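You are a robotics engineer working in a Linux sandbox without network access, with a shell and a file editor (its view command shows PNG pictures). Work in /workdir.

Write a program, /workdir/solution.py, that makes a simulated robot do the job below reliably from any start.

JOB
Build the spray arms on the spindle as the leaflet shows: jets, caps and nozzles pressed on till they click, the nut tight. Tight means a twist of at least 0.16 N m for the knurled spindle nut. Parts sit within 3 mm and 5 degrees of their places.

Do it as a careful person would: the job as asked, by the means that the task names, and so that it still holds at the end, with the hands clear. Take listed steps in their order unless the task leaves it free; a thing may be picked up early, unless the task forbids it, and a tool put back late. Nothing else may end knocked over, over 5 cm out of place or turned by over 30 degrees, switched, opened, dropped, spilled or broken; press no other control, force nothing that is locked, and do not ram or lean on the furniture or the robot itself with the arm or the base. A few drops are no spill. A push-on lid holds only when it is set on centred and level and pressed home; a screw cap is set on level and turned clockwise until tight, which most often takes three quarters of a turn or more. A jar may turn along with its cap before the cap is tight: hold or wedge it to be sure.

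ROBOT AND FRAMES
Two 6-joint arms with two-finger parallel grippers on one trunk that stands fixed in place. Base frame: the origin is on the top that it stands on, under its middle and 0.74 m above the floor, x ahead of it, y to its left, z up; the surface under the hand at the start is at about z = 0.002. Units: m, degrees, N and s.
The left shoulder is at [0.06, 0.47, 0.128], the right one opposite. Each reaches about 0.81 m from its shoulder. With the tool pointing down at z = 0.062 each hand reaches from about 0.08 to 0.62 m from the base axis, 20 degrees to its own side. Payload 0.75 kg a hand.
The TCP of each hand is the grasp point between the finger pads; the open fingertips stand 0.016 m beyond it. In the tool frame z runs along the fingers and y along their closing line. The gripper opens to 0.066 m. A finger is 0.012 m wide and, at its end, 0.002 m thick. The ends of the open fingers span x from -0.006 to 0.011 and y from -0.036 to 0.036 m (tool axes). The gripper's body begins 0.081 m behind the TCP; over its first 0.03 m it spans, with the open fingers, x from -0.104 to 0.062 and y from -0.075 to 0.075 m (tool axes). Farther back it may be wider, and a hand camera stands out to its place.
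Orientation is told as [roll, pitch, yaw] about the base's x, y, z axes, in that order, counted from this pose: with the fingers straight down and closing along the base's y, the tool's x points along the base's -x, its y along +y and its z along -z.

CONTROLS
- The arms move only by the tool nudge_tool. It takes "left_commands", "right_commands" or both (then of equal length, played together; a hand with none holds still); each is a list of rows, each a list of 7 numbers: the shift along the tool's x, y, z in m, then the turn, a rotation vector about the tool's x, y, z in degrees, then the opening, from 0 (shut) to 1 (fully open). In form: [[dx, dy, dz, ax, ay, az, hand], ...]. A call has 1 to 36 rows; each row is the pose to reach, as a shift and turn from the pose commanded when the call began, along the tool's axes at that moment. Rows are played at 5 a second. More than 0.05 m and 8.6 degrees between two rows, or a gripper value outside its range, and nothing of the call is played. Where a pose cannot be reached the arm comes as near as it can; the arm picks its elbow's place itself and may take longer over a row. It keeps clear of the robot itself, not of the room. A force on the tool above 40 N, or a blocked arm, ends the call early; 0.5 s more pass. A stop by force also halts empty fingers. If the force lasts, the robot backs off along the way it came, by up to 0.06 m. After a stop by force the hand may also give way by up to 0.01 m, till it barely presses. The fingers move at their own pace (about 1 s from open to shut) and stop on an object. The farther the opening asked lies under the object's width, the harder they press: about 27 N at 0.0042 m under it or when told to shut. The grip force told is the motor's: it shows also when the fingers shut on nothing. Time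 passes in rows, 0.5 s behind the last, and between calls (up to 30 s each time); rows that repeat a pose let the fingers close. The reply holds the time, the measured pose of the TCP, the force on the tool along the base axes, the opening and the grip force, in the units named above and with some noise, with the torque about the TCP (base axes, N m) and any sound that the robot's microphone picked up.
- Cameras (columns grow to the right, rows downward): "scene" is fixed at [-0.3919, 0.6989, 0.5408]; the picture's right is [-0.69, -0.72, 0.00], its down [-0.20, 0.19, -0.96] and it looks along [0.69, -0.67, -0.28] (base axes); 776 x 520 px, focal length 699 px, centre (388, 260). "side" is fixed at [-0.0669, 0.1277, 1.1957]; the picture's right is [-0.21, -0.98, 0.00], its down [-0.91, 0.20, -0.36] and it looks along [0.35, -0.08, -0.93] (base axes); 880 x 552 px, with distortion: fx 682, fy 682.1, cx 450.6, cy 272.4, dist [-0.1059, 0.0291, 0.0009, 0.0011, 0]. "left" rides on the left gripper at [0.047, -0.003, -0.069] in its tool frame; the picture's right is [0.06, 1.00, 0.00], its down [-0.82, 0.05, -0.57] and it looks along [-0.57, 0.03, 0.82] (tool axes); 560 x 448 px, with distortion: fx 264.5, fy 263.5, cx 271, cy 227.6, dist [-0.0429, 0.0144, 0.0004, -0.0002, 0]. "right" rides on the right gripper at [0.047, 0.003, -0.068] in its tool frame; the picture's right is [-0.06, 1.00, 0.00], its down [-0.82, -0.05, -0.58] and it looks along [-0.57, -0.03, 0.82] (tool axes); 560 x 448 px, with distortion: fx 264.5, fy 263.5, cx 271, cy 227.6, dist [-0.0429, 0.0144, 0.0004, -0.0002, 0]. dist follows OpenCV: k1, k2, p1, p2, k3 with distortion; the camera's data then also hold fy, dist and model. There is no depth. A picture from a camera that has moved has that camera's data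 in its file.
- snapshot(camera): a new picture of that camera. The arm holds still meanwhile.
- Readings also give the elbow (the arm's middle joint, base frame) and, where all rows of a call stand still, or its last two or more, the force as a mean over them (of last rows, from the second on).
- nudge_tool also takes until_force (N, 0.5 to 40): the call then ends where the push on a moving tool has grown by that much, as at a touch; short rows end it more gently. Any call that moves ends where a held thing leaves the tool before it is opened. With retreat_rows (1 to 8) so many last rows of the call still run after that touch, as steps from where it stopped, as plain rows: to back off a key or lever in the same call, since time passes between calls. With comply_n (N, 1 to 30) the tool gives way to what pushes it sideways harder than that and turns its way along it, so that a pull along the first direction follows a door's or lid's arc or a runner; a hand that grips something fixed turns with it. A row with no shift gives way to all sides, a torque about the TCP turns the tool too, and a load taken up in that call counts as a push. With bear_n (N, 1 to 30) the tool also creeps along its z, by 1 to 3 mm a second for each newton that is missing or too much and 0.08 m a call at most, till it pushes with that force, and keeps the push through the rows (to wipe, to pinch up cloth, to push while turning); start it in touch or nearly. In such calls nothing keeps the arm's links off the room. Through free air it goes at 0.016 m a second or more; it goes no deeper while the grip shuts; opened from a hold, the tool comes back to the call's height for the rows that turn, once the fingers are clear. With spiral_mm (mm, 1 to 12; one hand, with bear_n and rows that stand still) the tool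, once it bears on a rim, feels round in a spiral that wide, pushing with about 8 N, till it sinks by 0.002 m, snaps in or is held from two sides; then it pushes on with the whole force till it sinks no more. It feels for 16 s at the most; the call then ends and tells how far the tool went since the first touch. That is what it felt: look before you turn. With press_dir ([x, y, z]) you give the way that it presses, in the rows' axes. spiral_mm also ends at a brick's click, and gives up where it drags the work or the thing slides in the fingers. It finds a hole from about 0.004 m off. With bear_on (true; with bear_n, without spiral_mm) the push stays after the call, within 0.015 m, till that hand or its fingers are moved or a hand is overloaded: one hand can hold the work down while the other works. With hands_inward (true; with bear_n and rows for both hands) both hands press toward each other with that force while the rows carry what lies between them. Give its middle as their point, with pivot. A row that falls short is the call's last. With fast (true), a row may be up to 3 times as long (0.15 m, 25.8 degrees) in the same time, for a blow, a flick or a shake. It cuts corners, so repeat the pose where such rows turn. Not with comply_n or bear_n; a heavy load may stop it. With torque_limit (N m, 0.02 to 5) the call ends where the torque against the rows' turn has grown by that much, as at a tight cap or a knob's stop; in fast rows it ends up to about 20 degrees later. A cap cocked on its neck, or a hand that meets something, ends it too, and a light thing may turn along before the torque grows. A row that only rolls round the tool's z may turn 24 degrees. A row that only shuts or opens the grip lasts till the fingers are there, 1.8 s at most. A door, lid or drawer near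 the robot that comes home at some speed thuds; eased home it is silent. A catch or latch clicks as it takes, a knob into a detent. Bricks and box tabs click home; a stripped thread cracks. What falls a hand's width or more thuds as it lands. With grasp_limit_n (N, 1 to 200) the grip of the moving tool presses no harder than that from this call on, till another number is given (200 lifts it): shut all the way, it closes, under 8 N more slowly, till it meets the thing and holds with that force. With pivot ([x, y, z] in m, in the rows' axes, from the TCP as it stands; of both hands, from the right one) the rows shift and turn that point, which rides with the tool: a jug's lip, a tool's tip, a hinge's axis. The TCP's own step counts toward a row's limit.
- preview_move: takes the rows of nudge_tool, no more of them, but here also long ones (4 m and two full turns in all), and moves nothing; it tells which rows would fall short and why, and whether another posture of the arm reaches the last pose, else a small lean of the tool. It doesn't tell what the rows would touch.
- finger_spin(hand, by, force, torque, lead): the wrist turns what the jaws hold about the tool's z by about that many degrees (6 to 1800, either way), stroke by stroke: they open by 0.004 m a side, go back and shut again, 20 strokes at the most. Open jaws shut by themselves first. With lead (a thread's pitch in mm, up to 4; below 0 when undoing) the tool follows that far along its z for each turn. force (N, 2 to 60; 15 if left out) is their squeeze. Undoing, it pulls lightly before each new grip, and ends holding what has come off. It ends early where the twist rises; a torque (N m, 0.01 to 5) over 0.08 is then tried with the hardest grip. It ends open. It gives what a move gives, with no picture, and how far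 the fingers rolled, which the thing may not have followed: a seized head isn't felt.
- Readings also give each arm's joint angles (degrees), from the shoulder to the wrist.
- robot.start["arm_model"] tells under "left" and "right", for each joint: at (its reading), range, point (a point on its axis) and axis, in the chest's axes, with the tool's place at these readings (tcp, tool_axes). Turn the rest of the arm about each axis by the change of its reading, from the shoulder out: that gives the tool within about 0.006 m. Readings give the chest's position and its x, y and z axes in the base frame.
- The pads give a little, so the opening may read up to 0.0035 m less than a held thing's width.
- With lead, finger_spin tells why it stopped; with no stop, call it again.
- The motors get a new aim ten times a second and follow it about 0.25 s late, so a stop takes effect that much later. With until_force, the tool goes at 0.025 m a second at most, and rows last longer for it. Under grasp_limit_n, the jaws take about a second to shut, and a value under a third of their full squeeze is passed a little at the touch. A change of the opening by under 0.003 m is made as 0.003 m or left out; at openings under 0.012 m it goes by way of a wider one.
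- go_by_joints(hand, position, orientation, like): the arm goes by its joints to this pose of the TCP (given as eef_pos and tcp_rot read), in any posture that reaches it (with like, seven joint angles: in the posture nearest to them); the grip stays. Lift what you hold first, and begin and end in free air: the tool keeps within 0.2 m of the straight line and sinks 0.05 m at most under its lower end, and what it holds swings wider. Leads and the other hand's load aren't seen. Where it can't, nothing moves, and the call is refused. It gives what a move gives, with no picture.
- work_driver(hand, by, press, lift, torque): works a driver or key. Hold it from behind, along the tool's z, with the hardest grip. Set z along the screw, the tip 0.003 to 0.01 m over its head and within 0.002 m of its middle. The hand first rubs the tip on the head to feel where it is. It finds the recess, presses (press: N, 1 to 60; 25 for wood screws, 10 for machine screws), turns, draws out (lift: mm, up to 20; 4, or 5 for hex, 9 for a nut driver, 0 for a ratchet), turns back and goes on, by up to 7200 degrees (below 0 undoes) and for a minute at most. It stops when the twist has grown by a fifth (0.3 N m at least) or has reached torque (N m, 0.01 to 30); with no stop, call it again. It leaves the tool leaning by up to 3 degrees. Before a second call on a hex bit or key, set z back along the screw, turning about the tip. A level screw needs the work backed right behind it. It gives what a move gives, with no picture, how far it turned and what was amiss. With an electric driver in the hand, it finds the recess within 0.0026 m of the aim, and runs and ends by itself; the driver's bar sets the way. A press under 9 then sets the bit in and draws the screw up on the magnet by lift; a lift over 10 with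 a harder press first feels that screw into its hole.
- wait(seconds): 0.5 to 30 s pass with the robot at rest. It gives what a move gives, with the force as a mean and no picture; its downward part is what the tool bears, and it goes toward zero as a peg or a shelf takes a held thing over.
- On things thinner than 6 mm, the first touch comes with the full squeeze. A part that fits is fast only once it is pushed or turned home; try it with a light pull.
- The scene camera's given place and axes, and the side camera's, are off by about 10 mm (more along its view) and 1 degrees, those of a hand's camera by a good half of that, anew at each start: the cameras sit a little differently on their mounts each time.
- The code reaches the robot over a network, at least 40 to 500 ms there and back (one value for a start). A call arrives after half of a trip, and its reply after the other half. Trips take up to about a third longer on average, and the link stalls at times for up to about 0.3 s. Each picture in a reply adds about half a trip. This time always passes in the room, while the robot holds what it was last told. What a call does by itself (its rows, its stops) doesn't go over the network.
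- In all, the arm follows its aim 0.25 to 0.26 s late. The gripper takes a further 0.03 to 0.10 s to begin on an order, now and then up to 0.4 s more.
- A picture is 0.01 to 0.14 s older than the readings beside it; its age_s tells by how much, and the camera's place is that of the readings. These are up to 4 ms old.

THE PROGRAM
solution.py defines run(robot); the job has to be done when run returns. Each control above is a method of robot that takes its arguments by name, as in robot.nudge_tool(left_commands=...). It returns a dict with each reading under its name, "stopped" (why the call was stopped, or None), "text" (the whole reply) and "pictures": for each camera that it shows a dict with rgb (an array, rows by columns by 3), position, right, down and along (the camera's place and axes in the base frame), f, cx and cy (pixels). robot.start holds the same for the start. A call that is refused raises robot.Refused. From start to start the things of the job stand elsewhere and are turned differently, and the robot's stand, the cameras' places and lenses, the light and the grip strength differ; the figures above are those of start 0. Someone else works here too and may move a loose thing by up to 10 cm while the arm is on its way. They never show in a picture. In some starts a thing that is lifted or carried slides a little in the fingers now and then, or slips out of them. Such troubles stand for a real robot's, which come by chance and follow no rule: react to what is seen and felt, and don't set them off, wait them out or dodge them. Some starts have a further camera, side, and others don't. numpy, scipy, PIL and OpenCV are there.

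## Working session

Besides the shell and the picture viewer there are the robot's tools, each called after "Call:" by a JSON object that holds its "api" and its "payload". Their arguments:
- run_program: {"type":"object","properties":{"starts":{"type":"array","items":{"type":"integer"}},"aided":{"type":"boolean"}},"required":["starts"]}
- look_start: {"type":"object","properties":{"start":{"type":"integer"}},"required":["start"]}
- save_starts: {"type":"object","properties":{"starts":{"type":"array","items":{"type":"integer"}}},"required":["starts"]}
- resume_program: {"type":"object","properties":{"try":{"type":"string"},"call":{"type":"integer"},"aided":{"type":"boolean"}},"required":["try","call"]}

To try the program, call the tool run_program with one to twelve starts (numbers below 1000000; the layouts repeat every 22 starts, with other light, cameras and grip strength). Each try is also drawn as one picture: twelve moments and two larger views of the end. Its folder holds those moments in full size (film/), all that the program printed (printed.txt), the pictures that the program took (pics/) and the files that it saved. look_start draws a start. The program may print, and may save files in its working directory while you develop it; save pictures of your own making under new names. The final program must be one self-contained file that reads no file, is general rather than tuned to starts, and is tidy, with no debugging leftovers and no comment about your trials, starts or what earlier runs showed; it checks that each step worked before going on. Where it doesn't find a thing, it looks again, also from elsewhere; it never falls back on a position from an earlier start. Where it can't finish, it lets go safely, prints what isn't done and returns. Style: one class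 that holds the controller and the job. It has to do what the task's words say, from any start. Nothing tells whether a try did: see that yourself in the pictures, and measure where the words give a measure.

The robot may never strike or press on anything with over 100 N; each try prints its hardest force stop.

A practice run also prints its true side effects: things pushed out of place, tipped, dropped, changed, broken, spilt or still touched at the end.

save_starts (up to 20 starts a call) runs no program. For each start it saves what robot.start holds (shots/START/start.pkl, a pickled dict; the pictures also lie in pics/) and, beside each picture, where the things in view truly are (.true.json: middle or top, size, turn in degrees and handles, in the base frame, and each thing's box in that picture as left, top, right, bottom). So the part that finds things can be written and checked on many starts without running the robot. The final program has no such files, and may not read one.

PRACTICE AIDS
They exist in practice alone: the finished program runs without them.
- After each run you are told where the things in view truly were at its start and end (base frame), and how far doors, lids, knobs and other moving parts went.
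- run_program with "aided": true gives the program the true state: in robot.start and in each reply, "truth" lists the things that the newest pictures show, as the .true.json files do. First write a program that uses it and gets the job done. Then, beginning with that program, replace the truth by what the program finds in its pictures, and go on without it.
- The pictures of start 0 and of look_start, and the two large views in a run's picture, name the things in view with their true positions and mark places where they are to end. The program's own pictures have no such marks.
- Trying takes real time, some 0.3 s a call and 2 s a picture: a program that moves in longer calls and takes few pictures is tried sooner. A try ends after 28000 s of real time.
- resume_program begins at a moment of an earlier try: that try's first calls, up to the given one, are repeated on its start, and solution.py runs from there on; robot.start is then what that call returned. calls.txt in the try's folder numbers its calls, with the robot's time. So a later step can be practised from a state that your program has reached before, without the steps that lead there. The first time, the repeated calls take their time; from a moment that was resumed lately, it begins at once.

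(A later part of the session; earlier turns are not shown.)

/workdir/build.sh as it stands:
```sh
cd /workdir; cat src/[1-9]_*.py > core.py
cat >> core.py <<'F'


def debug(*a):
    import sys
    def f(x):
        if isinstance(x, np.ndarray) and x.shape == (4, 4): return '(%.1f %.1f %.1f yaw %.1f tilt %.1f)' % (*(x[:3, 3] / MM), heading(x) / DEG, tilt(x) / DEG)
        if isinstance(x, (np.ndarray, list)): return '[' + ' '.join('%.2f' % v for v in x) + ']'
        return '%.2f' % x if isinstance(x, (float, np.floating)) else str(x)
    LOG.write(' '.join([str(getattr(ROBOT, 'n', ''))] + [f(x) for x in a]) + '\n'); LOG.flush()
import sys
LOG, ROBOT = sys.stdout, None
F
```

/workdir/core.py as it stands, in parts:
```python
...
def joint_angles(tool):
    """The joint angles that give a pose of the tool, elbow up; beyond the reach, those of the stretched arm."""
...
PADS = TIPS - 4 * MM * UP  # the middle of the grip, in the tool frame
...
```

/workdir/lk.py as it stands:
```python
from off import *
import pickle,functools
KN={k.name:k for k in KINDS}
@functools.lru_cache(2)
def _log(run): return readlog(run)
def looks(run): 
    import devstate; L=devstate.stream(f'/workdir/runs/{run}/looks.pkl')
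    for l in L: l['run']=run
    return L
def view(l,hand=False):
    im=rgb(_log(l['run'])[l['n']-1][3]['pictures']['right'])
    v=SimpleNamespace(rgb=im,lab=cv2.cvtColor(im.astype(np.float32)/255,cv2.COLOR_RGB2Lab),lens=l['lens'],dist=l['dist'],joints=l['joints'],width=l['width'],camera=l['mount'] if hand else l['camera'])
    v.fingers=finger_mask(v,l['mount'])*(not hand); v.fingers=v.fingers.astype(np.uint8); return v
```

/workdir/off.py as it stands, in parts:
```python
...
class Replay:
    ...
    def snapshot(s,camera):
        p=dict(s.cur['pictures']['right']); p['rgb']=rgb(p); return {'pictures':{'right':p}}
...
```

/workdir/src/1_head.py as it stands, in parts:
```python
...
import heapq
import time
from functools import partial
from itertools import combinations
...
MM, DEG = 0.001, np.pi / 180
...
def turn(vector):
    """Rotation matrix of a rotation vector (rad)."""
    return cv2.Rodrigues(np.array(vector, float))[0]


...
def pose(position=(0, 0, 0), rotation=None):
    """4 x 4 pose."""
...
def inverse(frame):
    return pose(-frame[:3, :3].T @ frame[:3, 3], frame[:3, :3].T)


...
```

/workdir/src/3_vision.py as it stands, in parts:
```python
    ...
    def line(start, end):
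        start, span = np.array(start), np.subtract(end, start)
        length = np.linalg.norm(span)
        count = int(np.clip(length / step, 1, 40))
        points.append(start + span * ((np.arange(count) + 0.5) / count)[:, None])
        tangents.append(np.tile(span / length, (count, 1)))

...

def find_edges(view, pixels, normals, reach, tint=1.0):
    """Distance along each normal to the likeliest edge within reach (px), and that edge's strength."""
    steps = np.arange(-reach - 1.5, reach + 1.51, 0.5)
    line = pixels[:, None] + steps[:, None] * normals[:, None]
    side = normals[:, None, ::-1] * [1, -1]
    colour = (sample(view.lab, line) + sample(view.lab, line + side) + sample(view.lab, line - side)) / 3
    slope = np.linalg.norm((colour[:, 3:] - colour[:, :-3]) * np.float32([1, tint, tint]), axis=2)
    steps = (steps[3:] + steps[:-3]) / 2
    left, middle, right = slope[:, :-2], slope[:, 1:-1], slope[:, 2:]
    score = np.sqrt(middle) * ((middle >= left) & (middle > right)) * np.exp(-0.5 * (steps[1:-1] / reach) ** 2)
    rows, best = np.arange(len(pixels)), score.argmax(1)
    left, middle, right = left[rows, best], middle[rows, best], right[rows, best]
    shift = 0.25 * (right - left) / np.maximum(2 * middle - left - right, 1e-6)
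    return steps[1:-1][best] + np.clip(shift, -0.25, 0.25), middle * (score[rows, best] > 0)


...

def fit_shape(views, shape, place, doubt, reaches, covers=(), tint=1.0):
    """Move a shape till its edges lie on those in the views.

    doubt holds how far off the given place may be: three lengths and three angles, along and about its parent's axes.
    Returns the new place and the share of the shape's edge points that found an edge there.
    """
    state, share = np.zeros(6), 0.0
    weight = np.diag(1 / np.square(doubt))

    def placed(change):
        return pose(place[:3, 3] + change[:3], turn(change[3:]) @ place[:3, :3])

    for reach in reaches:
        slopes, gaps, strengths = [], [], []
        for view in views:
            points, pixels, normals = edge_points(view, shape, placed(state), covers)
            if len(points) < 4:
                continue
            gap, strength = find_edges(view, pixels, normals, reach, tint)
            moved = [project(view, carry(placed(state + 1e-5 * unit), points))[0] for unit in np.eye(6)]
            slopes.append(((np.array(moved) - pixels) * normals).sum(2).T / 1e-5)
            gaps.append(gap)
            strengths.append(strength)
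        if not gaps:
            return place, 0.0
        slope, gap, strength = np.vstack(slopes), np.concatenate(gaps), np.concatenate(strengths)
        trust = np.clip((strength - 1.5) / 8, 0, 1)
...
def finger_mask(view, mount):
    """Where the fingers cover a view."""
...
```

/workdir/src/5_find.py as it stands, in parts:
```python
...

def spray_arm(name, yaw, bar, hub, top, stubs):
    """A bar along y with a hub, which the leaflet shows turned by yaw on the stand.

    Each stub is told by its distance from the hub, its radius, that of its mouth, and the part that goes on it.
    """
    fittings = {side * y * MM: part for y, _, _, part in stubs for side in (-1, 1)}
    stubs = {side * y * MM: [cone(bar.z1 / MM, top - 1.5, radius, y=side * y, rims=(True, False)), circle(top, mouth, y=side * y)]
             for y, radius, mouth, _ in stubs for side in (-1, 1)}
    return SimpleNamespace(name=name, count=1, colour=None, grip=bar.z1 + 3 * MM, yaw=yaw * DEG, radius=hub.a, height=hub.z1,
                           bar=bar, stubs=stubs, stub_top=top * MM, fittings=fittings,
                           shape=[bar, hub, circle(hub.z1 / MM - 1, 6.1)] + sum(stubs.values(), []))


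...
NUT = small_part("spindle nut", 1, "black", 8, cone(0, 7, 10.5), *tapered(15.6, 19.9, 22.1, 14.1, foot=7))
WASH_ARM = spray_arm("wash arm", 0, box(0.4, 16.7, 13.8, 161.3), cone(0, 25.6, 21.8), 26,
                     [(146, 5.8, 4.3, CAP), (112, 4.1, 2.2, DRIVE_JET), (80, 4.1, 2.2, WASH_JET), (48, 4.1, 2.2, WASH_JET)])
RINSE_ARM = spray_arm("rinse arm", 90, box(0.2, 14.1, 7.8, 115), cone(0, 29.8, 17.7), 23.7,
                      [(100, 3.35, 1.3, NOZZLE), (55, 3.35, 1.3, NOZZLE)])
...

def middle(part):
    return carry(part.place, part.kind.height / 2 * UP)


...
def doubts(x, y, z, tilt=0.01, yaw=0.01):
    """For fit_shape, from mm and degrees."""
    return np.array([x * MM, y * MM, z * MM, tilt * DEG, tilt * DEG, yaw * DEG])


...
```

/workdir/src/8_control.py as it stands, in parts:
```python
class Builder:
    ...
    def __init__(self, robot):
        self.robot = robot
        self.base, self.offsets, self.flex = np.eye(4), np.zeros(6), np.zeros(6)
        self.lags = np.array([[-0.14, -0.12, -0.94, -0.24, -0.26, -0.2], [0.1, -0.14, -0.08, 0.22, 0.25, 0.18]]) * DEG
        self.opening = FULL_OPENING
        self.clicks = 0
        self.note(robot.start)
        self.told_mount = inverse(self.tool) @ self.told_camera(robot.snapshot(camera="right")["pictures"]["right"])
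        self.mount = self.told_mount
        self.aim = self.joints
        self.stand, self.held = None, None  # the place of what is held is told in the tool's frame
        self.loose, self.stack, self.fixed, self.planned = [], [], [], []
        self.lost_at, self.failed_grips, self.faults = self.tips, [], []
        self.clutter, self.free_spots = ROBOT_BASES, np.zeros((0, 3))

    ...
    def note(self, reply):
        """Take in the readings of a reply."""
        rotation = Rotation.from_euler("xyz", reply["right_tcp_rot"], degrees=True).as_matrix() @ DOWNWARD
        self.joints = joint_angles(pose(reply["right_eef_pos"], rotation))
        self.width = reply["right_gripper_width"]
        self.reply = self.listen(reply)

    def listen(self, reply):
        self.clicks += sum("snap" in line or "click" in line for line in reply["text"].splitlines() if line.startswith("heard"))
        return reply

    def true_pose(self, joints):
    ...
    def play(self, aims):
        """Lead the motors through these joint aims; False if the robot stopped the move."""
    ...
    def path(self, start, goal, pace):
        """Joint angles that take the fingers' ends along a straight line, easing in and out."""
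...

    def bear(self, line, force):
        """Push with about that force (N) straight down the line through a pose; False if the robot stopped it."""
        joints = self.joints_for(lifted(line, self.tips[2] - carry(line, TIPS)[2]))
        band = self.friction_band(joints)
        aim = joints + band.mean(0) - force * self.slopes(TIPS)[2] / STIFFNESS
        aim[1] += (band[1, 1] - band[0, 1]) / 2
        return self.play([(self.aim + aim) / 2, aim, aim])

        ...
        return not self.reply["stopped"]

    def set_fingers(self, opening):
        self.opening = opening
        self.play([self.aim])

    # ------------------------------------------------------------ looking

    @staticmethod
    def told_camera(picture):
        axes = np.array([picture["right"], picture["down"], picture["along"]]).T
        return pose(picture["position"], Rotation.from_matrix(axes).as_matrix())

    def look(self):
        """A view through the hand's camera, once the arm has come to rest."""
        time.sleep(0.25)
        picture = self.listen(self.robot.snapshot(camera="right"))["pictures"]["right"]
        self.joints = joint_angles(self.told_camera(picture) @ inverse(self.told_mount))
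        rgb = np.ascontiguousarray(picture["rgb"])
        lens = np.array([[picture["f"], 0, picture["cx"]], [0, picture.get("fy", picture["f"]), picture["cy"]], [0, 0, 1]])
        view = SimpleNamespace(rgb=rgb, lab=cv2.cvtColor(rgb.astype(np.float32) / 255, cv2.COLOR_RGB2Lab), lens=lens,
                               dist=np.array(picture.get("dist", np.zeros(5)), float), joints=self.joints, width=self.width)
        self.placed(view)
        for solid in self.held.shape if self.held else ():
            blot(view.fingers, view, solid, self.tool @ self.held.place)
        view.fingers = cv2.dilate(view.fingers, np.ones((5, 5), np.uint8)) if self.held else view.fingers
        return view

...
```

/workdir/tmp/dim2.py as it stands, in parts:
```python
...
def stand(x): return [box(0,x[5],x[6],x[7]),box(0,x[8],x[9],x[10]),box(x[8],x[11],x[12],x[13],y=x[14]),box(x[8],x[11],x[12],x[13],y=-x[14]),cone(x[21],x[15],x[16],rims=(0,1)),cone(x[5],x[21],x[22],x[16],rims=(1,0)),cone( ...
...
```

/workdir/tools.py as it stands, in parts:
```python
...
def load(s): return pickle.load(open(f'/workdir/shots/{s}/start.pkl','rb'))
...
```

```bash
cd /workdir
python3 - <<'F'
p='src/8_control.py'; s=open(p).read()
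s=s.replace('''        self.reply = self.listen(reply)

    def listen(self, reply):
''','')
s=s.replace('''if line.startswith("heard"))
        return reply
''','''if line.startswith("heard"))
        self.reply = reply
''')
s=s.replace('''        self.note(robot.start)
        self.told_mount = inverse(self.tool) @ self.told_camera(robot.snapshot(camera="right")["pictures"]["right"])
        self.mount = self.told_mount
''','''        self.note(robot.start)
        picture = robot.start["pictures"]["right"]
        axes = Rotation.from_matrix(np.array([picture["right"], picture["down"], picture["along"]]).T).as_matrix()
        self.mount = self.told_mount = inverse(self.tool) @ pose(picture["position"], axes)
''')
a=s.index('    @staticmethod\n    def told_camera'); b=s.index('    def look(self)')
s=s[:a]+s[b:]
s=s.replace('''        time.sleep(0.25)
        picture = self.listen(self.robot.snapshot(camera="right"))["pictures"]["right"]
        self.joints = joint_angles(self.told_camera(picture) @ inverse(self.told_mount))
''','''        self.note(self.robot.wait(seconds=0.5))
        picture = self.robot.snapshot(camera="right")["pictures"]["right"]
''')
s=s.replace('''    def bear(self, line''','''    def wiggle(self, angle):
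        """Lead the fingers' ends round a small circle with the wrist."""
        self.play([self.aim + angle * np.r_[0, 0, 0, np.cos(phase), np.sin(phase), 0] for phase in np.arange(9) * 60 * DEG] + [self.aim])

    def bear(self, line''')
open(p,'w').write(s)
p='src/1_head.py'; s=open(p).read(); s=s.replace('import time\n',''); open(p,'w').write(s)
p='src/3_vision.py'; s=open(p).read()
s=s.replace('def fit_shape(views, shape, place, doubt, reaches, covers=(), tint=1.0):','def fit_shape(views, shape, place, doubt, reaches, covers=(), pivot=None):')
s=s.replace('''    doubt holds how far off the given place may be: three lengths and three angles, along and about its parent's axes.
''','''    doubt holds how far off the given place may be: three lengths along its parent's axes, and three angles about them,
    round a pivot or else its own origin.
''')
s=s.replace('''    weight = np.diag(1 / np.square(doubt))

    def placed(change):
        return pose(place[:3, 3] + change[:3], turn(change[3:]) @ place[:3, :3])
''','''    weight, pivot = np.diag(1 / np.square(doubt)), place[:3, 3] if pivot is None else pivot

    def placed(change):
        return pose(pivot + change[:3], turn(change[3:])) @ pose(-pivot) @ place
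''')
s=s.replace('find_edges(view, pixels, normals, reach, tint)','find_edges(view, pixels, normals, reach)')
s=s.replace('def find_edges(view, pixels, normals, reach, tint=1.0):','def find_edges(view, pixels, normals, reach):')
s=s.replace('np.linalg.norm((colour[:, 3:] - colour[:, :-3]) * np.float32([1, tint, tint]), axis=2)','np.linalg.norm(colour[:, 3:] - colour[:, :-3], axis=2)')
open(p,'w').write(s)
p='src/5_find.py'; s=open(p).read()
s=s.replace('def spray_arm(name, yaw, bar, hub, top, stubs):','def spray_arm(name, yaw, sag, bar, hub, top, stubs):')
s=s.replace('''which the leaflet shows turned by yaw on the stand.
''','''which the leaflet shows turned by yaw on the stand, where a press tips it by sag.
''')
s=s.replace('bar=bar, stubs=stubs, stub_top','sag=sag * DEG, bar=bar, stubs=stubs, stub_top')
s=s.replace('spray_arm("wash arm", 0, box','spray_arm("wash arm", 0, 0.6, box').replace('spray_arm("rinse arm", 90, box','spray_arm("rinse arm", 90, 2.2, box')
s=s.replace('''def middle(part):''','''def pressed(arm, y):
    """The place that an arm on the spindle takes under a press on its stub at y."""
    edge = np.array([0, np.sign(y) * arm.kind.radius, arm.kind.height / 2])
    return arm.place @ pose(edge, turn([-np.sign(y) * arm.kind.sag, 0, 0])) @ pose(-edge)


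def middle(part):''')
open(p,'w').write(s)
F
sh build.sh; grep -n "tint" src/*.py | head; python3 -c "
import tools; s=tools.load(3); print(s.keys(), s['pictures'].keys())"
cat > tmp/heldfit.py <<'F'
import sys; sys.path.insert(0,'/workdir')
from lk import *
np.set_printoptions(precision=2,suppress=True)
run=sys.argv[1]; ref=None
for l in looks(run):
    if not l['held']: ref=None; continue
    k=KN[l['held'][0]]; v=view(l,True); v.fingers=finger_mask(v,l['mount'])
    if ref is None:
        ref,sh=fit_shape([v],k.shape,l['held'][1],doubts(.7,.7,.3,tilt=.7),(4,2.5,1.5,1.5),pivot=PADS); pl=ref; print()
    else:
        pl,sh=fit_shape([v],k.shape,ref,np.array([.15*MM,.7*MM,2.5*MM,.5*DEG,4*DEG,.01*DEG]),(5,3,2,1.5),pivot=PADS)
    print(l['n'],k.name,'%.2f'%sh,pl[:3,3]/MM,pl[:2,2]/DEG)
F
python3 tmp/heldfit.py 030_start8
```

```text
src/5_find.py:118:    tint = saturations(lab)
src/5_find.py:121:        return np.nan_to_num(np.clip(shade, 0, 1) * np.exp(-(np.abs(tint) / 0.18) ** 4))
src/5_find.py:122:    tint = tint * np.exp(-1j * colour[0] * DEG) / colour[1]
src/5_find.py:123:    return np.nan_to_num(np.exp(-(np.minimum(tint.real - 1, 0) / 0.45) ** 4 - (np.angle(tint) / (17 * DEG)) ** 4))
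dict_keys(['stopped', 'text', 'clock', 'left_eef_pos', 'left_tcp_rot', 'left_ft_force', 'left_torque', 'left_gripper_width', 'left_gripper_force', 'left_joint angles', 'left_elbow', 'right_eef_pos', 'right_tcp_rot', 'right_ft_force', 'right_torque', 'right_gripper_width', 'right_gripper_force', 'right_joint angles', 'right_elbow', 'chest position', 'chest axes', 'pictures', 'arm_model']) dict_keys(['scene', 'right', 'left', 'side'])

16 rinse nozzle 0.96 [ 3.64  1.04 21.28] [-0.42  0.04]
19 rinse nozzle 0.94 [ 3.57  1.04 21.23] [0.03 0.04]
33 rinse nozzle 0.94 [ 3.54  1.03 21.3 ] [ 0.15 -0.12]
36 rinse nozzle 0.94 [ 3.49  1.03 21.2 ] [ 0.51 -0.13]
46 rinse nozzle 0.94 [ 3.51  0.99 21.24] [ 0.36 -0.15]
49 rinse nozzle 0.94 [ 3.47  1.   21.17] [ 0.62 -0.17]
64 rinse nozzle 0.94 [ 3.53  0.99 21.24] [ 0.28 -0.14]
67 rinse nozzle 0.94 [ 3.48  1.   21.17] [ 0.56 -0.14]
77 rinse nozzle 0.87 [ 3.13  0.83 21.05] [ 2.93 -0.16]
80 rinse nozzle 0.89 [ 3.08  0.84 20.97] [ 3.29 -0.16]
92 rinse nozzle 0.85 [ 3.13  0.84 21.04] [ 2.95 -0.13]
95 rinse nozzle 0.87 [ 3.11  0.84 20.98] [ 3.1  -0.14]
105 rinse nozzle 0.83 [ 3.05  0.8  20.99] [ 3.52 -0.17]
108 rinse nozzle 0.81 [ 3.05  0.77 21.  ] [ 3.46 -0.13]
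123 rinse nozzle 0.83 [ 3.05  0.78 21.  ] [ 3.52 -0.15]
126 rinse nozzle 0.80 [ 3.03  0.77 20.98] [ 3.6  -0.13]
139 rinse nozzle 0.85 [ 3.03  0.82 20.95] [ 3.64 -0.17]
143 rinse nozzle 0.92 [ 3.06  0.97 21.53] [ 3.55 -0.24]
154 rinse nozzle 0.87 [ 3.06  1.   21.49] [ 3.53 -0.22]
157 rinse nozzle 0.87 [ 3.04  0.99 21.48] [ 3.67 -0.23]
169 rinse nozzle 0.83 [ 3.09  0.98 21.31] [ 3.42 -0.03]
172 rinse nozzle 0.94 [ 3.06  1.   21.41] [ 3.49 -0.1 ]
181 rinse nozzle 0.91 [ 3.08  1.03 21.38] [ 3.44 -0.13]
184 rinse nozzle 0.96 [ 3.04  1.   21.41] [ 3.57 -0.12]
194 rinse nozzle 0.86 [ 2.89  1.06 21.33] [ 4.83 -0.12]
197 rinse nozzle 0.87 [ 2.85  1.01 21.3 ] [ 5.05 -0.08]
205 rinse nozzle 0.89 [ 2.84  1.02 21.32] [ 5.13 -0.14]
208 rinse nozzle 0.87 [ 2.8   1.01 21.27] [ 5.38 -0.12]
217 rinse nozzle 0.84 [ 2.77  1.   21.3 ] [ 5.51 -0.15]

239 rinse nozzle 0.88 [ 4.44  1.16 19.65] [0.59 0.08]
242 rinse nozzle 0.96 [ 4.18  1.14 21.3 ] [2.58 0.1 ]
251 rinse nozzle 0.96 [ 4.19  1.16 21.27] [2.56 0.04]
254 rinse nozzle 0.96 [ 4.2   1.13 21.34] [2.44 0.1 ]
262 rinse nozzle 0.96 [ 4.2   1.17 21.34] [2.46 0.05]
265 rinse nozzle 0.98 [ 4.21  1.15 21.39] [2.35 0.11]
277 rinse nozzle 0.98 [ 4.81  1.12 23.24] [-2.32 -0.23]
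280 rinse nozzle 0.98 [ 4.8   1.07 23.27] [-2.31 -0.13]

297 rinse nozzle 0.92 [ 2.56  1.02 18.49] [0.57 0.07]
300 rinse nozzle 0.94 [ 2.57  1.02 19.73] [0.77 0.09]
310 rinse nozzle 0.91 [ 2.14  1.15 19.22] [4.82 0.09]
313 rinse nozzle 0.91 [ 2.15  1.17 19.25] [4.76 0.08]
323 rinse nozzle 0.91 [ 2.12  1.15 19.18] [4.98 0.08]
326 rinse nozzle 0.89 [ 2.13  1.17 19.25] [4.82 0.05]
334 rinse nozzle 0.91 [ 2.14  1.16 19.22] [4.82 0.04]
346 rinse nozzle 0.94 [ 2.13  1.11 14.  ] [4.84 0.1 ]

362 rinse nozzle 0.81 [ 4.87  1.27 17.33] [1.38 0.04]
365 rinse nozzle 0.86 [ 4.78  1.4  17.57] [ 1.79 -0.13]
374 rinse nozzle 0.90 [ 4.78  1.39 17.53] [ 1.79 -0.11]
377 rinse nozzle 0.86 [ 4.79  1.39 17.55] [ 1.71 -0.1 ]
389 rinse nozzle 0.85 [ 4.78  1.44 17.43] [ 1.79 -0.09]
393 rinse nozzle 0.85 [ 4.76  1.43 17.37] [ 2.08 -0.04]
401 rinse nozzle 0.80 [ 4.76  1.47 17.64] [ 2.37 -0.14]
404 rinse nozzle 0.76 [ 4.61  1.56 17.06] [ 3.97 -0.15]
412 rinse nozzle 0.72 [ 4.6   1.53 17.02] [ 4.1  -0.14]
415 rinse nozzle 0.72 [ 4.6   1.55 16.99] [ 4.14 -0.16]
427 rinse nozzle 0.76 [ 4.62  1.5  17.08] [ 3.93 -0.16]
430 rinse nozzle 0.72 [ 4.59  1.53 16.94] [ 4.3  -0.16]
442 rinse nozzle 0.82 [ 4.58  1.48 16.98] [ 4.34 -0.14]
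445 rinse nozzle 0.75 [ 4.56  1.53 16.81] [ 4.61 -0.15]
453 rinse nozzle 0.76 [ 4.69  1.42 17.38] [ 3.06 -0.14]
456 rinse nozzle 0.73 [ 4.59  1.5  17.  ] [ 4.18 -0.17]
468 rinse nozzle 0.72 [ 4.6   1.49 17.01] [ 4.12 -0.15]
471 rinse nozzle 0.71 [ 4.6   1.5  17.02] [ 4.13 -0.17]
480 rinse nozzle 0.72 [ 4.62  1.47 17.06] [ 3.9  -0.15]
483 rinse nozzle 0.68 [ 4.57  1.5  16.81] [ 4.55 -0.13]
491 rinse nozzle 0.72 [ 4.63  1.46 17.14] [ 3.7  -0.16]
```

```bash
cd /workdir; ls; wc -l src/*.py; cat build.sh
```

```text
__pycache__
ba.py
build.sh
cal0.py
core.py
dev.py
devlog.py
devsol.py
devstate.py
dimfit.py
ex.py
exp.py
fric.py
kin.py
lk.py
models.py
off.py
old
pics
plot_st.py
rp.py
runs
shots
solution.py
src
stair.py
start0
t1.py
t2.py
t3.py
t4.py
tmp
tools.py
   64 src/1_head.py
   59 src/2_arm.py
  246 src/3_vision.py
   51 src/4_calib.py
  213 src/5_find.py
   73 src/6_plan.py
   29 src/7_survey.py
  223 src/8_control.py
  624 src/9_job.py
 1582 total
cd /workdir; cat src/[1-9]_*.py > core.py
cat >> core.py <<'F'


def debug(*a):
    import sys
    def f(x):
        if isinstance(x, np.ndarray) and x.shape == (4, 4): return '(%.1f %.1f %.1f yaw %.1f tilt %.1f)' % (*(x[:3, 3] / MM), heading(x) / DEG, tilt(x) / DEG)
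        if isinstance(x, (np.ndarray, list)): return '[' + ' '.join('%.2f' % v for v in x) + ']'
        return '%.2f' % x if isinstance(x, (float, np.floating)) else str(x)
    LOG.write(' '.join([str(getattr(ROBOT, 'n', ''))] + [f(x) for x in a]) + '\n'); LOG.flush()
import sys
LOG, ROBOT = sys.stdout, None
F
```

```bash
cd /workdir; cat src/1_head.py src/2_arm.py src/3_vision.py
```

```text
"""Builds the dishwasher's spray arms on their spindle, with the right hand and its camera."""
import heapq
from functools import partial
from itertools import combinations
from types import SimpleNamespace

import cv2
import numpy as np
from scipy.ndimage import maximum_filter
from scipy.spatial import cKDTree
from scipy.spatial.transform import Rotation

MM, DEG = 0.001, np.pi / 180
UP = np.array([0.0, 0.0, 1.0])


class Trouble(Exception):
    """A step has not worked."""


# ---------------------------------------------------------------- poses

def turn(vector):
    """Rotation matrix of a rotation vector (rad)."""
    return cv2.Rodrigues(np.array(vector, float))[0]


def turn_vector(rotation):
    return Rotation.from_matrix(rotation).as_rotvec()


def pose(position=(0, 0, 0), rotation=None):
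    """4 x 4 pose."""
    result = np.eye(4)
    result[:3, 3] = position
    if rotation is not None:
        result[:3, :3] = rotation
    return result


def carry(frame, points):
    """Points given in a frame, told in that frame's parent."""
    return np.asarray(points) @ frame[:3, :3].T + frame[:3, 3]


def inverse(frame):
    return pose(-frame[:3, :3].T @ frame[:3, 3], frame[:3, :3].T)


def lifted(frame, height):
    return pose(height * UP) @ frame


def heading(frame):
    """Turn of a frame about the vertical, by its y axis."""
    return np.arctan2(-frame[0, 1], frame[1, 1])


def wrapped(angle, period=2 * np.pi):
    return (angle + period / 2) % period - period / 2


def flat_distance(a, b):
    return np.hypot(a[0] - b[0], a[1] - b[1])


# ---------------------------------------------------------------- the right arm

SHOULDER = np.array([0.06, -0.47, 0.128])
ELBOW_SET, UPPER_ARM, FOREARM, HAND = 0.05955, 0.3, 0.3, 0.2
LINKS = np.array([SHOULDER, [0, 0, 0], [ELBOW_SET, 0, UPPER_ARM], [0, 0, 0], [0, 0, FOREARM], [0, 0, 0]])
JOINT_AXES = np.array([[0, 0, 1], [0, 1, 0], [0, 1, 0], [0, 0, 1], [0, 1, 0], [0, 0, 1.0]])
JOINT_RANGE = np.array([[-170, -95, 24, -160, 12, -170], [170, 67, 174, 160, 122, 170]]) * DEG
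STIFFNESS = np.array([150.0, 265.0, 227.0, 30.0, 37.0, 10.0])  # N m / rad
DOWNWARD = np.diag([-1.0, 1.0, -1.0])
TIPS = np.array([4, 0, 17]) * MM  # the point between the fingers' ends, in the tool frame
FULL_OPENING = 66 * MM


def chain(joints):
    """The tool's pose, and a point and the direction of each joint's axis."""
    rotation, position, points, axes = np.eye(3), np.zeros(3), [], []
    for link, axis, angle in zip(LINKS, JOINT_AXES, joints):
        position = position + rotation @ link
        points.append(position)
        axes.append(rotation @ axis)
        rotation = rotation @ turn(axis * angle)
    return pose(position + HAND * rotation[:, 2], rotation), np.array(points), np.array(axes)


def joint_angles(tool):
    """The joint angles that give a pose of the tool, elbow up; beyond the reach, those of the stretched arm."""
    x, y, z = tool[:3, 3] - HAND * tool[:3, 2] - SHOULDER
    upper, span, slope = np.hypot(ELBOW_SET, UPPER_ARM), np.linalg.norm([x, y, z]), np.arctan2(np.hypot(x, y), z)
    at_shoulder = np.arccos(np.clip((upper ** 2 + span ** 2 - FOREARM ** 2) / (2 * upper * span), -1, 1))
    at_wrist = np.arccos(np.clip((FOREARM ** 2 + span ** 2 - upper ** 2) / (2 * FOREARM * span), -1, 1))
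    waist, shoulder = np.arctan2(y, x), slope - at_shoulder - np.arctan2(ELBOW_SET, UPPER_ARM)
    wrist = (turn(waist * UP) @ turn([0, slope + at_wrist, 0])).T @ tool[:3, :3]
    return np.array([waist, shoulder, slope + at_wrist - shoulder, np.arctan2(wrist[1, 2], wrist[0, 2]),
                     np.arccos(np.clip(wrist[2, 2], -1, 1)), np.arctan2(wrist[2, 1], -wrist[2, 0])])


def own_weight(joints):
    """The torque (N m) that the arm's weight puts on each joint."""
    tool, points, axes = chain(joints)
    torque = np.zeros(6)
    for last, middle, mass in ((1, (points[1] + points[2]) / 2, 0.8), (2, (points[2] + points[4]) / 2, 0.75),
                               (5, points[4] + 0.08 * tool[:3, 2], 0.7)):
        arms = middle - points[:last + 1]
        torque[:last + 1] += 9.8 * mass * (axes[:last + 1, 1] * arms[:, 0] - axes[:last + 1, 0] * arms[:, 1])
    return torque


def point_slopes(joints, point):
    """How a point of the tool moves with each joint: 3 x 6."""
    tool, points, axes = chain(joints)
    return np.cross(axes, carry(tool, point) - points).T


def hand_pose(tips, yaw=0.0, lean=0.0):
    """The tool with its fingers' ends at a point; lean tips the fingers away from the camera's side."""
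    rotation = turn(yaw * UP) @ turn([0, -lean, 0]) @ DOWNWARD
    return pose(tips - rotation @ TIPS, rotation)


# ---------------------------------------------------------------- fitting shapes to pictures

def project(view, points):
    """Pixels of points, and whether each lies in the picture."""
    local = (points - view.camera[:3, 3]) @ view.camera[:3, :3]
    x, y = local[..., 0] / np.maximum(local[..., 2], 1e-3), local[..., 1] / np.maximum(local[..., 2], 1e-3)
    k1, k2, p1, p2, k3 = view.dist
    r2 = np.minimum(x * x + y * y, 4.0)
    gain = 1 + r2 * (k1 + r2 * (k2 + r2 * k3))
    u = view.lens[0, 0] * (x * gain + 2 * p1 * x * y + p2 * (r2 + 2 * x * x)) + view.lens[0, 2]
    v = view.lens[1, 1] * (y * gain + 2 * p2 * x * y + p1 * (r2 + 2 * y * y)) + view.lens[1, 2]
    rows, columns = view.lab.shape[:2]
    return np.stack([u, v], -1), (local[..., 2] > 0.01) & (u > 3) & (u < columns - 4) & (v > 3) & (v < rows - 4)


def sample(image, pixels):
    """Bilinear samples of an image at a 2-D array of pixels."""
    return cv2.remap(image, pixels.astype(np.float32), None, cv2.INTER_LINEAR, borderMode=cv2.BORDER_REPLICATE)


def cone(z0, z1, r0, r1=None, x=0.0, y=0.0, rims=(True, True)):
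    """Upright truncated cone, sizes in mm."""
    return SimpleNamespace(round=True, x=x * MM, y=y * MM, z0=z0 * MM, z1=z1 * MM, a=r0 * MM,
                           b=(r0 if r1 is None else r1) * MM, rims=rims)


def circle(z, r, x=0.0, y=0.0):
    """Mouth of a bore, which may lie a chamfer's depth under the surface; sizes in mm."""
    return cone(z, z, r, x=x, y=y, rims=(False, True))


def box(z0, z1, half_x, half_y, x=0.0, y=0.0, rims=(True, True)):
    """Upright box, sizes in mm."""
    return SimpleNamespace(round=False, x=x * MM, y=y * MM, z0=z0 * MM, z1=z1 * MM, a=half_x * MM, b=half_y * MM, rims=rims)


def hidden(shape, points, eye, margin=-0.15 * MM):
    """Whether a shape, grown by a margin, stands between the points and the eye (all in its frame)."""
    rays = eye - points
    rays = np.where(np.abs(rays) < 1e-9, 1e-9, rays)
    result = np.zeros(len(points), bool)
    for solid in shape:
        if solid.z1 - solid.z0 < 0.5 * MM:
            continue
        start = points - [solid.x, solid.y, 0]
        ends = (np.array([[solid.z0 - margin], [solid.z1 + margin]]) - start[:, 2]) / rays[:, 2]
        near, far = np.maximum(ends.min(0), 0), np.minimum(ends.max(0), 1)
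        if solid.round:
            slope = (solid.b - solid.a) / (solid.z1 - solid.z0)
            radius, growth = solid.a + margin + slope * (start[:, 2] - solid.z0), slope * rays[:, 2]
            a = rays[:, 0] ** 2 + rays[:, 1] ** 2 - growth ** 2
            b = start[:, 0] * rays[:, 0] + start[:, 1] * rays[:, 1] - radius * growth
            c = start[:, 0] ** 2 + start[:, 1] ** 2 - radius ** 2
            steps = np.array([near, far, np.clip(-b / np.maximum(a, 1e-12), near, far)])
            result |= (near < far) & ((a * steps ** 2 + 2 * b * steps + c).min(0) < 0)
        else:
            for axis, half in enumerate((solid.a + margin, solid.b + margin)):
                ends = (np.array([[-half], [half]]) - start[:, axis]) / rays[:, axis]
                near, far = np.maximum(near, ends.min(0)), np.minimum(far, ends.max(0))
            result |= near < far
    return result


def outline(shape, eye, step):
    """Points and tangents of a shape's edges as seen from the eye (all in its frame)."""
    points, tangents, sunk = [], [], []

    def line(start, end):
        start, span = np.array(start), np.subtract(end, start)
        length = np.linalg.norm(span)
        count = int(np.clip(length / step, 1, 40))
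        points.append(start + span * ((np.arange(count) + 0.5) / count)[:, None])
        tangents.append(np.tile(span / length, (count, 1)))

    for solid in shape:
        centre = np.array([solid.x, solid.y, 0])
        if solid.round:
            x, y, z = eye - centre
            for sharp, height, radius in zip(solid.rims, (solid.z0, solid.z1), (solid.a, solid.b)):
                angle = np.linspace(0, 2 * np.pi, int(np.clip(2 * np.pi * radius / step, 10, 48)), endpoint=False)
                if not sharp:
                    angle = angle[(x * np.cos(angle) + y * np.sin(angle) < radius) & (height > solid.z0)]
                points.append(centre + np.stack([radius * np.cos(angle), radius * np.sin(angle), 0 * angle + height], 1))
                tangents.append(np.stack([-np.sin(angle), np.cos(angle), 0 * angle], 1))
            if solid.z1 - solid.z0 > 1.5 * MM:
                cosine = (solid.a + (solid.b - solid.a) * (z - solid.z0) / (solid.z1 - solid.z0)) / max(np.hypot(x, y), 1e-6)
                for sign in (-1, 1) if abs(cosine) < 0.95 else ():
                    angle = np.arctan2(y, x) + sign * np.arccos(cosine)
                    out = np.array([np.cos(angle), np.sin(angle), 0])
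                    line(centre + solid.a * out + [0, 0, solid.z0], centre + solid.b * out + [0, 0, solid.z1])
        else:
            corners = centre + np.array([[1, 1, 0], [-1, 1, 0], [-1, -1, 0], [1, -1, 0]]) * [solid.a, solid.b, 0]
            for k in range(4):
                for wanted, z in zip(solid.rims, (solid.z0, solid.z1)):
                    if wanted:
                        line(corners[k - 1] + [0, 0, z], corners[k] + [0, 0, z])
                if solid.z1 - solid.z0 > 20 * MM:
                    line(corners[k] + [0, 0, solid.z0], corners[k] + [0, 0, solid.z1])
        sunk += [solid.z0 == solid.z1] * (sum(map(len, points)) - len(sunk))
    points, tangents = np.vstack(points), np.vstack(tangents)
    keep = ~hidden(shape, points + 1.5 * MM * np.outer(sunk, UP), eye)
    return points[keep], tangents[keep]


def surface(shape, step):
    """Points all over a shape's sides and tops, about a step apart."""
    def spread(low, high):
        return np.linspace(low, high, int((high - low) / step) + 2)

    points = []
    for solid in shape:
        if solid.round:
            rings = [(np.interp(z, (solid.z0, solid.z1), (solid.a, solid.b)), z) for z in spread(solid.z0, solid.z1)]
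            for radius, z in rings + [(radius, solid.z1) for radius in spread(0, solid.b)[:-1]]:
                angles = np.linspace(0, 2 * np.pi, int(2 * np.pi * radius / step) + 8, endpoint=False)
                points.append(np.stack([solid.x + radius * np.cos(angles), solid.y + radius * np.sin(angles), 0 * angles + z], 1))
        else:
            x, y, z = np.meshgrid(spread(-solid.a, solid.a), spread(-solid.b, solid.b), spread(solid.z0, solid.z1))
            outer = (np.abs(x) == solid.a) | (np.abs(y) == solid.b) | (z == solid.z1)
            points.append(np.stack([x + solid.x, y + solid.y, z], -1)[outer])
    return np.vstack(points)


def uncovered(view, points, pixels, covers):
    """Whether neither the fingers nor any of the covering things stand before the points."""
    free = sample(view.fingers, pixels[None])[0] == 0
    for cover in covers:
        back = inverse(cover.place)
        free &= ~hidden(cover.shape, carry(back, points), carry(back, view.camera[:3, 3]), 0.4 * MM)
    return free


def edge_points(view, shape, place, covers=()):
    """The edge points of a placed shape that a view can show: points (in the shape's frame), pixels and normals."""
    eye = carry(inverse(place), view.camera[:3, 3])
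    points, tangents = outline(shape, eye, 3 * np.linalg.norm(eye) / view.lens[0, 0])
    world = carry(place, points)
    pixels, keep = project(view, world)
    along = project(view, carry(place, points + 0.2 * MM * tangents))[0] - pixels
    normals = along[:, ::-1] * [1, -1] / (np.linalg.norm(along, axis=1, keepdims=True) + 1e-9)
    if keep.any():
        keep &= uncovered(view, world, pixels, covers)
    return points[keep], pixels[keep], normals[keep]


def find_edges(view, pixels, normals, reach):
    """Distance along each normal to the likeliest edge within reach (px), and that edge's strength."""
    steps = np.arange(-reach - 1.5, reach + 1.51, 0.5)
    line = pixels[:, None] + steps[:, None] * normals[:, None]
    side = normals[:, None, ::-1] * [1, -1]
    colour = (sample(view.lab, line) + sample(view.lab, line + side) + sample(view.lab, line - side)) / 3
    slope = np.linalg.norm(colour[:, 3:] - colour[:, :-3], axis=2)
    steps = (steps[3:] + steps[:-3]) / 2
    left, middle, right = slope[:, :-2], slope[:, 1:-1], slope[:, 2:]
    score = np.sqrt(middle) * ((middle >= left) & (middle > right)) * np.exp(-0.5 * (steps[1:-1] / reach) ** 2)
    rows, best = np.arange(len(pixels)), score.argmax(1)
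    left, middle, right = left[rows, best], middle[rows, best], right[rows, best]
    shift = 0.25 * (right - left) / np.maximum(2 * middle - left - right, 1e-6)
    return steps[1:-1][best] + np.clip(shift, -0.25, 0.25), middle * (score[rows, best] > 0)


def edge_scores(view, pixels, reach):
    """For each row of pixels, how well they lie on edges; reach holds the steps across those edges."""
    across, lengthwise = (np.linalg.norm(sample(view.lab, pixels + step) - sample(view.lab, pixels - step), axis=2)
                          for step in (reach, reach[:, ::-1] * [1, -1]))
    return ((across - lengthwise) / (across + lengthwise + 6)).mean(1)


def slide_shape(views, shape, place, span, covers=()):
    """The place, shifted level by up to span, at which most of a shape's edge points lie on edges."""
    shifts = np.mgrid[-10:11, -10:11].reshape(2, -1).T * span / 10
    score = np.zeros(len(shifts))
    for view in views:
        points, pixels, normals = edge_points(view, shape, place, covers)
        if len(points) >= 4:
            slopes = np.array([project(view, carry(place, points) + MM * unit)[0] - pixels for unit in np.eye(3)[:2]]) / MM
            score += edge_scores(view, pixels + np.tensordot(shifts, slopes, 1), max(1.0, 0.06 * span * np.abs(slopes).max()) * normals)
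    return pose([*shifts[np.argmax(score - 1e-3 * np.linalg.norm(shifts, axis=1))], 0]) @ place


def swing_shape(view, shape, place, span, covers):
    """The place, turned about its axis by up to span, at which most of a shape's edge points lie on edges."""
    ranked = [(-1.0, place)]
    for coarse in np.arange(-span, span + DEG, 6 * DEG):
        points, _, normals = edge_points(view, shape, place @ pose(rotation=turn(coarse * UP)), covers)
        outer = np.hypot(*points[:, :2].T) > 25 * MM
        if outer.sum() >= 20:
            places = [place @ pose(rotation=turn((coarse + fine) * UP)) for fine in np.arange(-3, 3, 0.2) * DEG]
            pixels = np.array([project(view, carry(turned, points[outer]))[0] for turned in places])
            ranked += zip(edge_scores(view, pixels, 2 * normals[outer]), places)
    return max(ranked, key=lambda pair: pair[0])[1]


def fit_shape(views, shape, place, doubt, reaches, covers=(), pivot=None):
    """Move a shape till its edges lie on those in the views.

    doubt holds how far off the given place may be: three lengths along its parent's axes, and three angles about them,
    round a pivot or else its own origin.
    Returns the new place and the share of the shape's edge points that found an edge there.
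    """
    state, share = np.zeros(6), 0.0
    weight, pivot = np.diag(1 / np.square(doubt)), place[:3, 3] if pivot is None else pivot

    def placed(change):
        return pose(pivot + change[:3], turn(change[3:])) @ pose(-pivot) @ place

    for reach in reaches:
        slopes, gaps, strengths = [], [], []
        for view in views:
            points, pixels, normals = edge_points(view, shape, placed(state), covers)
            if len(points) < 4:
                continue
            gap, strength = find_edges(view, pixels, normals, reach)
            moved = [project(view, carry(placed(state + 1e-5 * unit), points))[0] for unit in np.eye(6)]
            slopes.append(((np.array(moved) - pixels) * normals).sum(2).T / 1e-5)
            gaps.append(gap)
            strengths.append(strength)
        if not gaps:
            return place, 0.0
        slope, gap, strength = np.vstack(slopes), np.concatenate(gaps), np.concatenate(strengths)
        trust = np.clip((strength - 1.5) / 8, 0, 1)
        step = np.zeros(6)
        for scale in np.geomspace(reach, max(reach / 4, 0.4), 6):
            pull = trust / (1 + ((gap - slope @ step) / scale) ** 2) / max(scale, 1) ** 2
            step = np.linalg.solve(slope.T @ (slope * pull[:, None]) + weight, slope.T @ (pull * gap) - weight @ state)
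        state += step
        share = np.mean((np.abs(gap - slope @ step) < 0.8) & (strength > 2.5))
    return placed(state), share


def blot(mask, view, solid, place):
    """Mark in a mask where a placed solid covers a view."""
    pixels = project(view, carry(place, surface([solid], solid.a / 2)))[0]
    cv2.fillConvexPoly(mask, cv2.convexHull(np.int32(pixels)), 255)


def finger_mask(view, mount):
    """Where the fingers cover a view."""
    mask = np.zeros(view.rgb.shape[:2], np.uint8)
    corners = np.array([[-1, 0, 17], [9.5, 0, 17], [9.5, 2, 17], [23, 19, -38], [30, 70, -45], [-40, 70, -66], [-14, 4, -66]])
    for side in (-1, 1):
        local = carry(inverse(mount), (corners * MM + [0, view.width / 2, 0]) * [1, side, 1])
        cv2.fillPoly(mask, [np.int32((local / local[:, 2:]) @ view.lens[:2].T)], 255)
    return cv2.dilate(mask, np.ones((9, 9), np.uint8))
```

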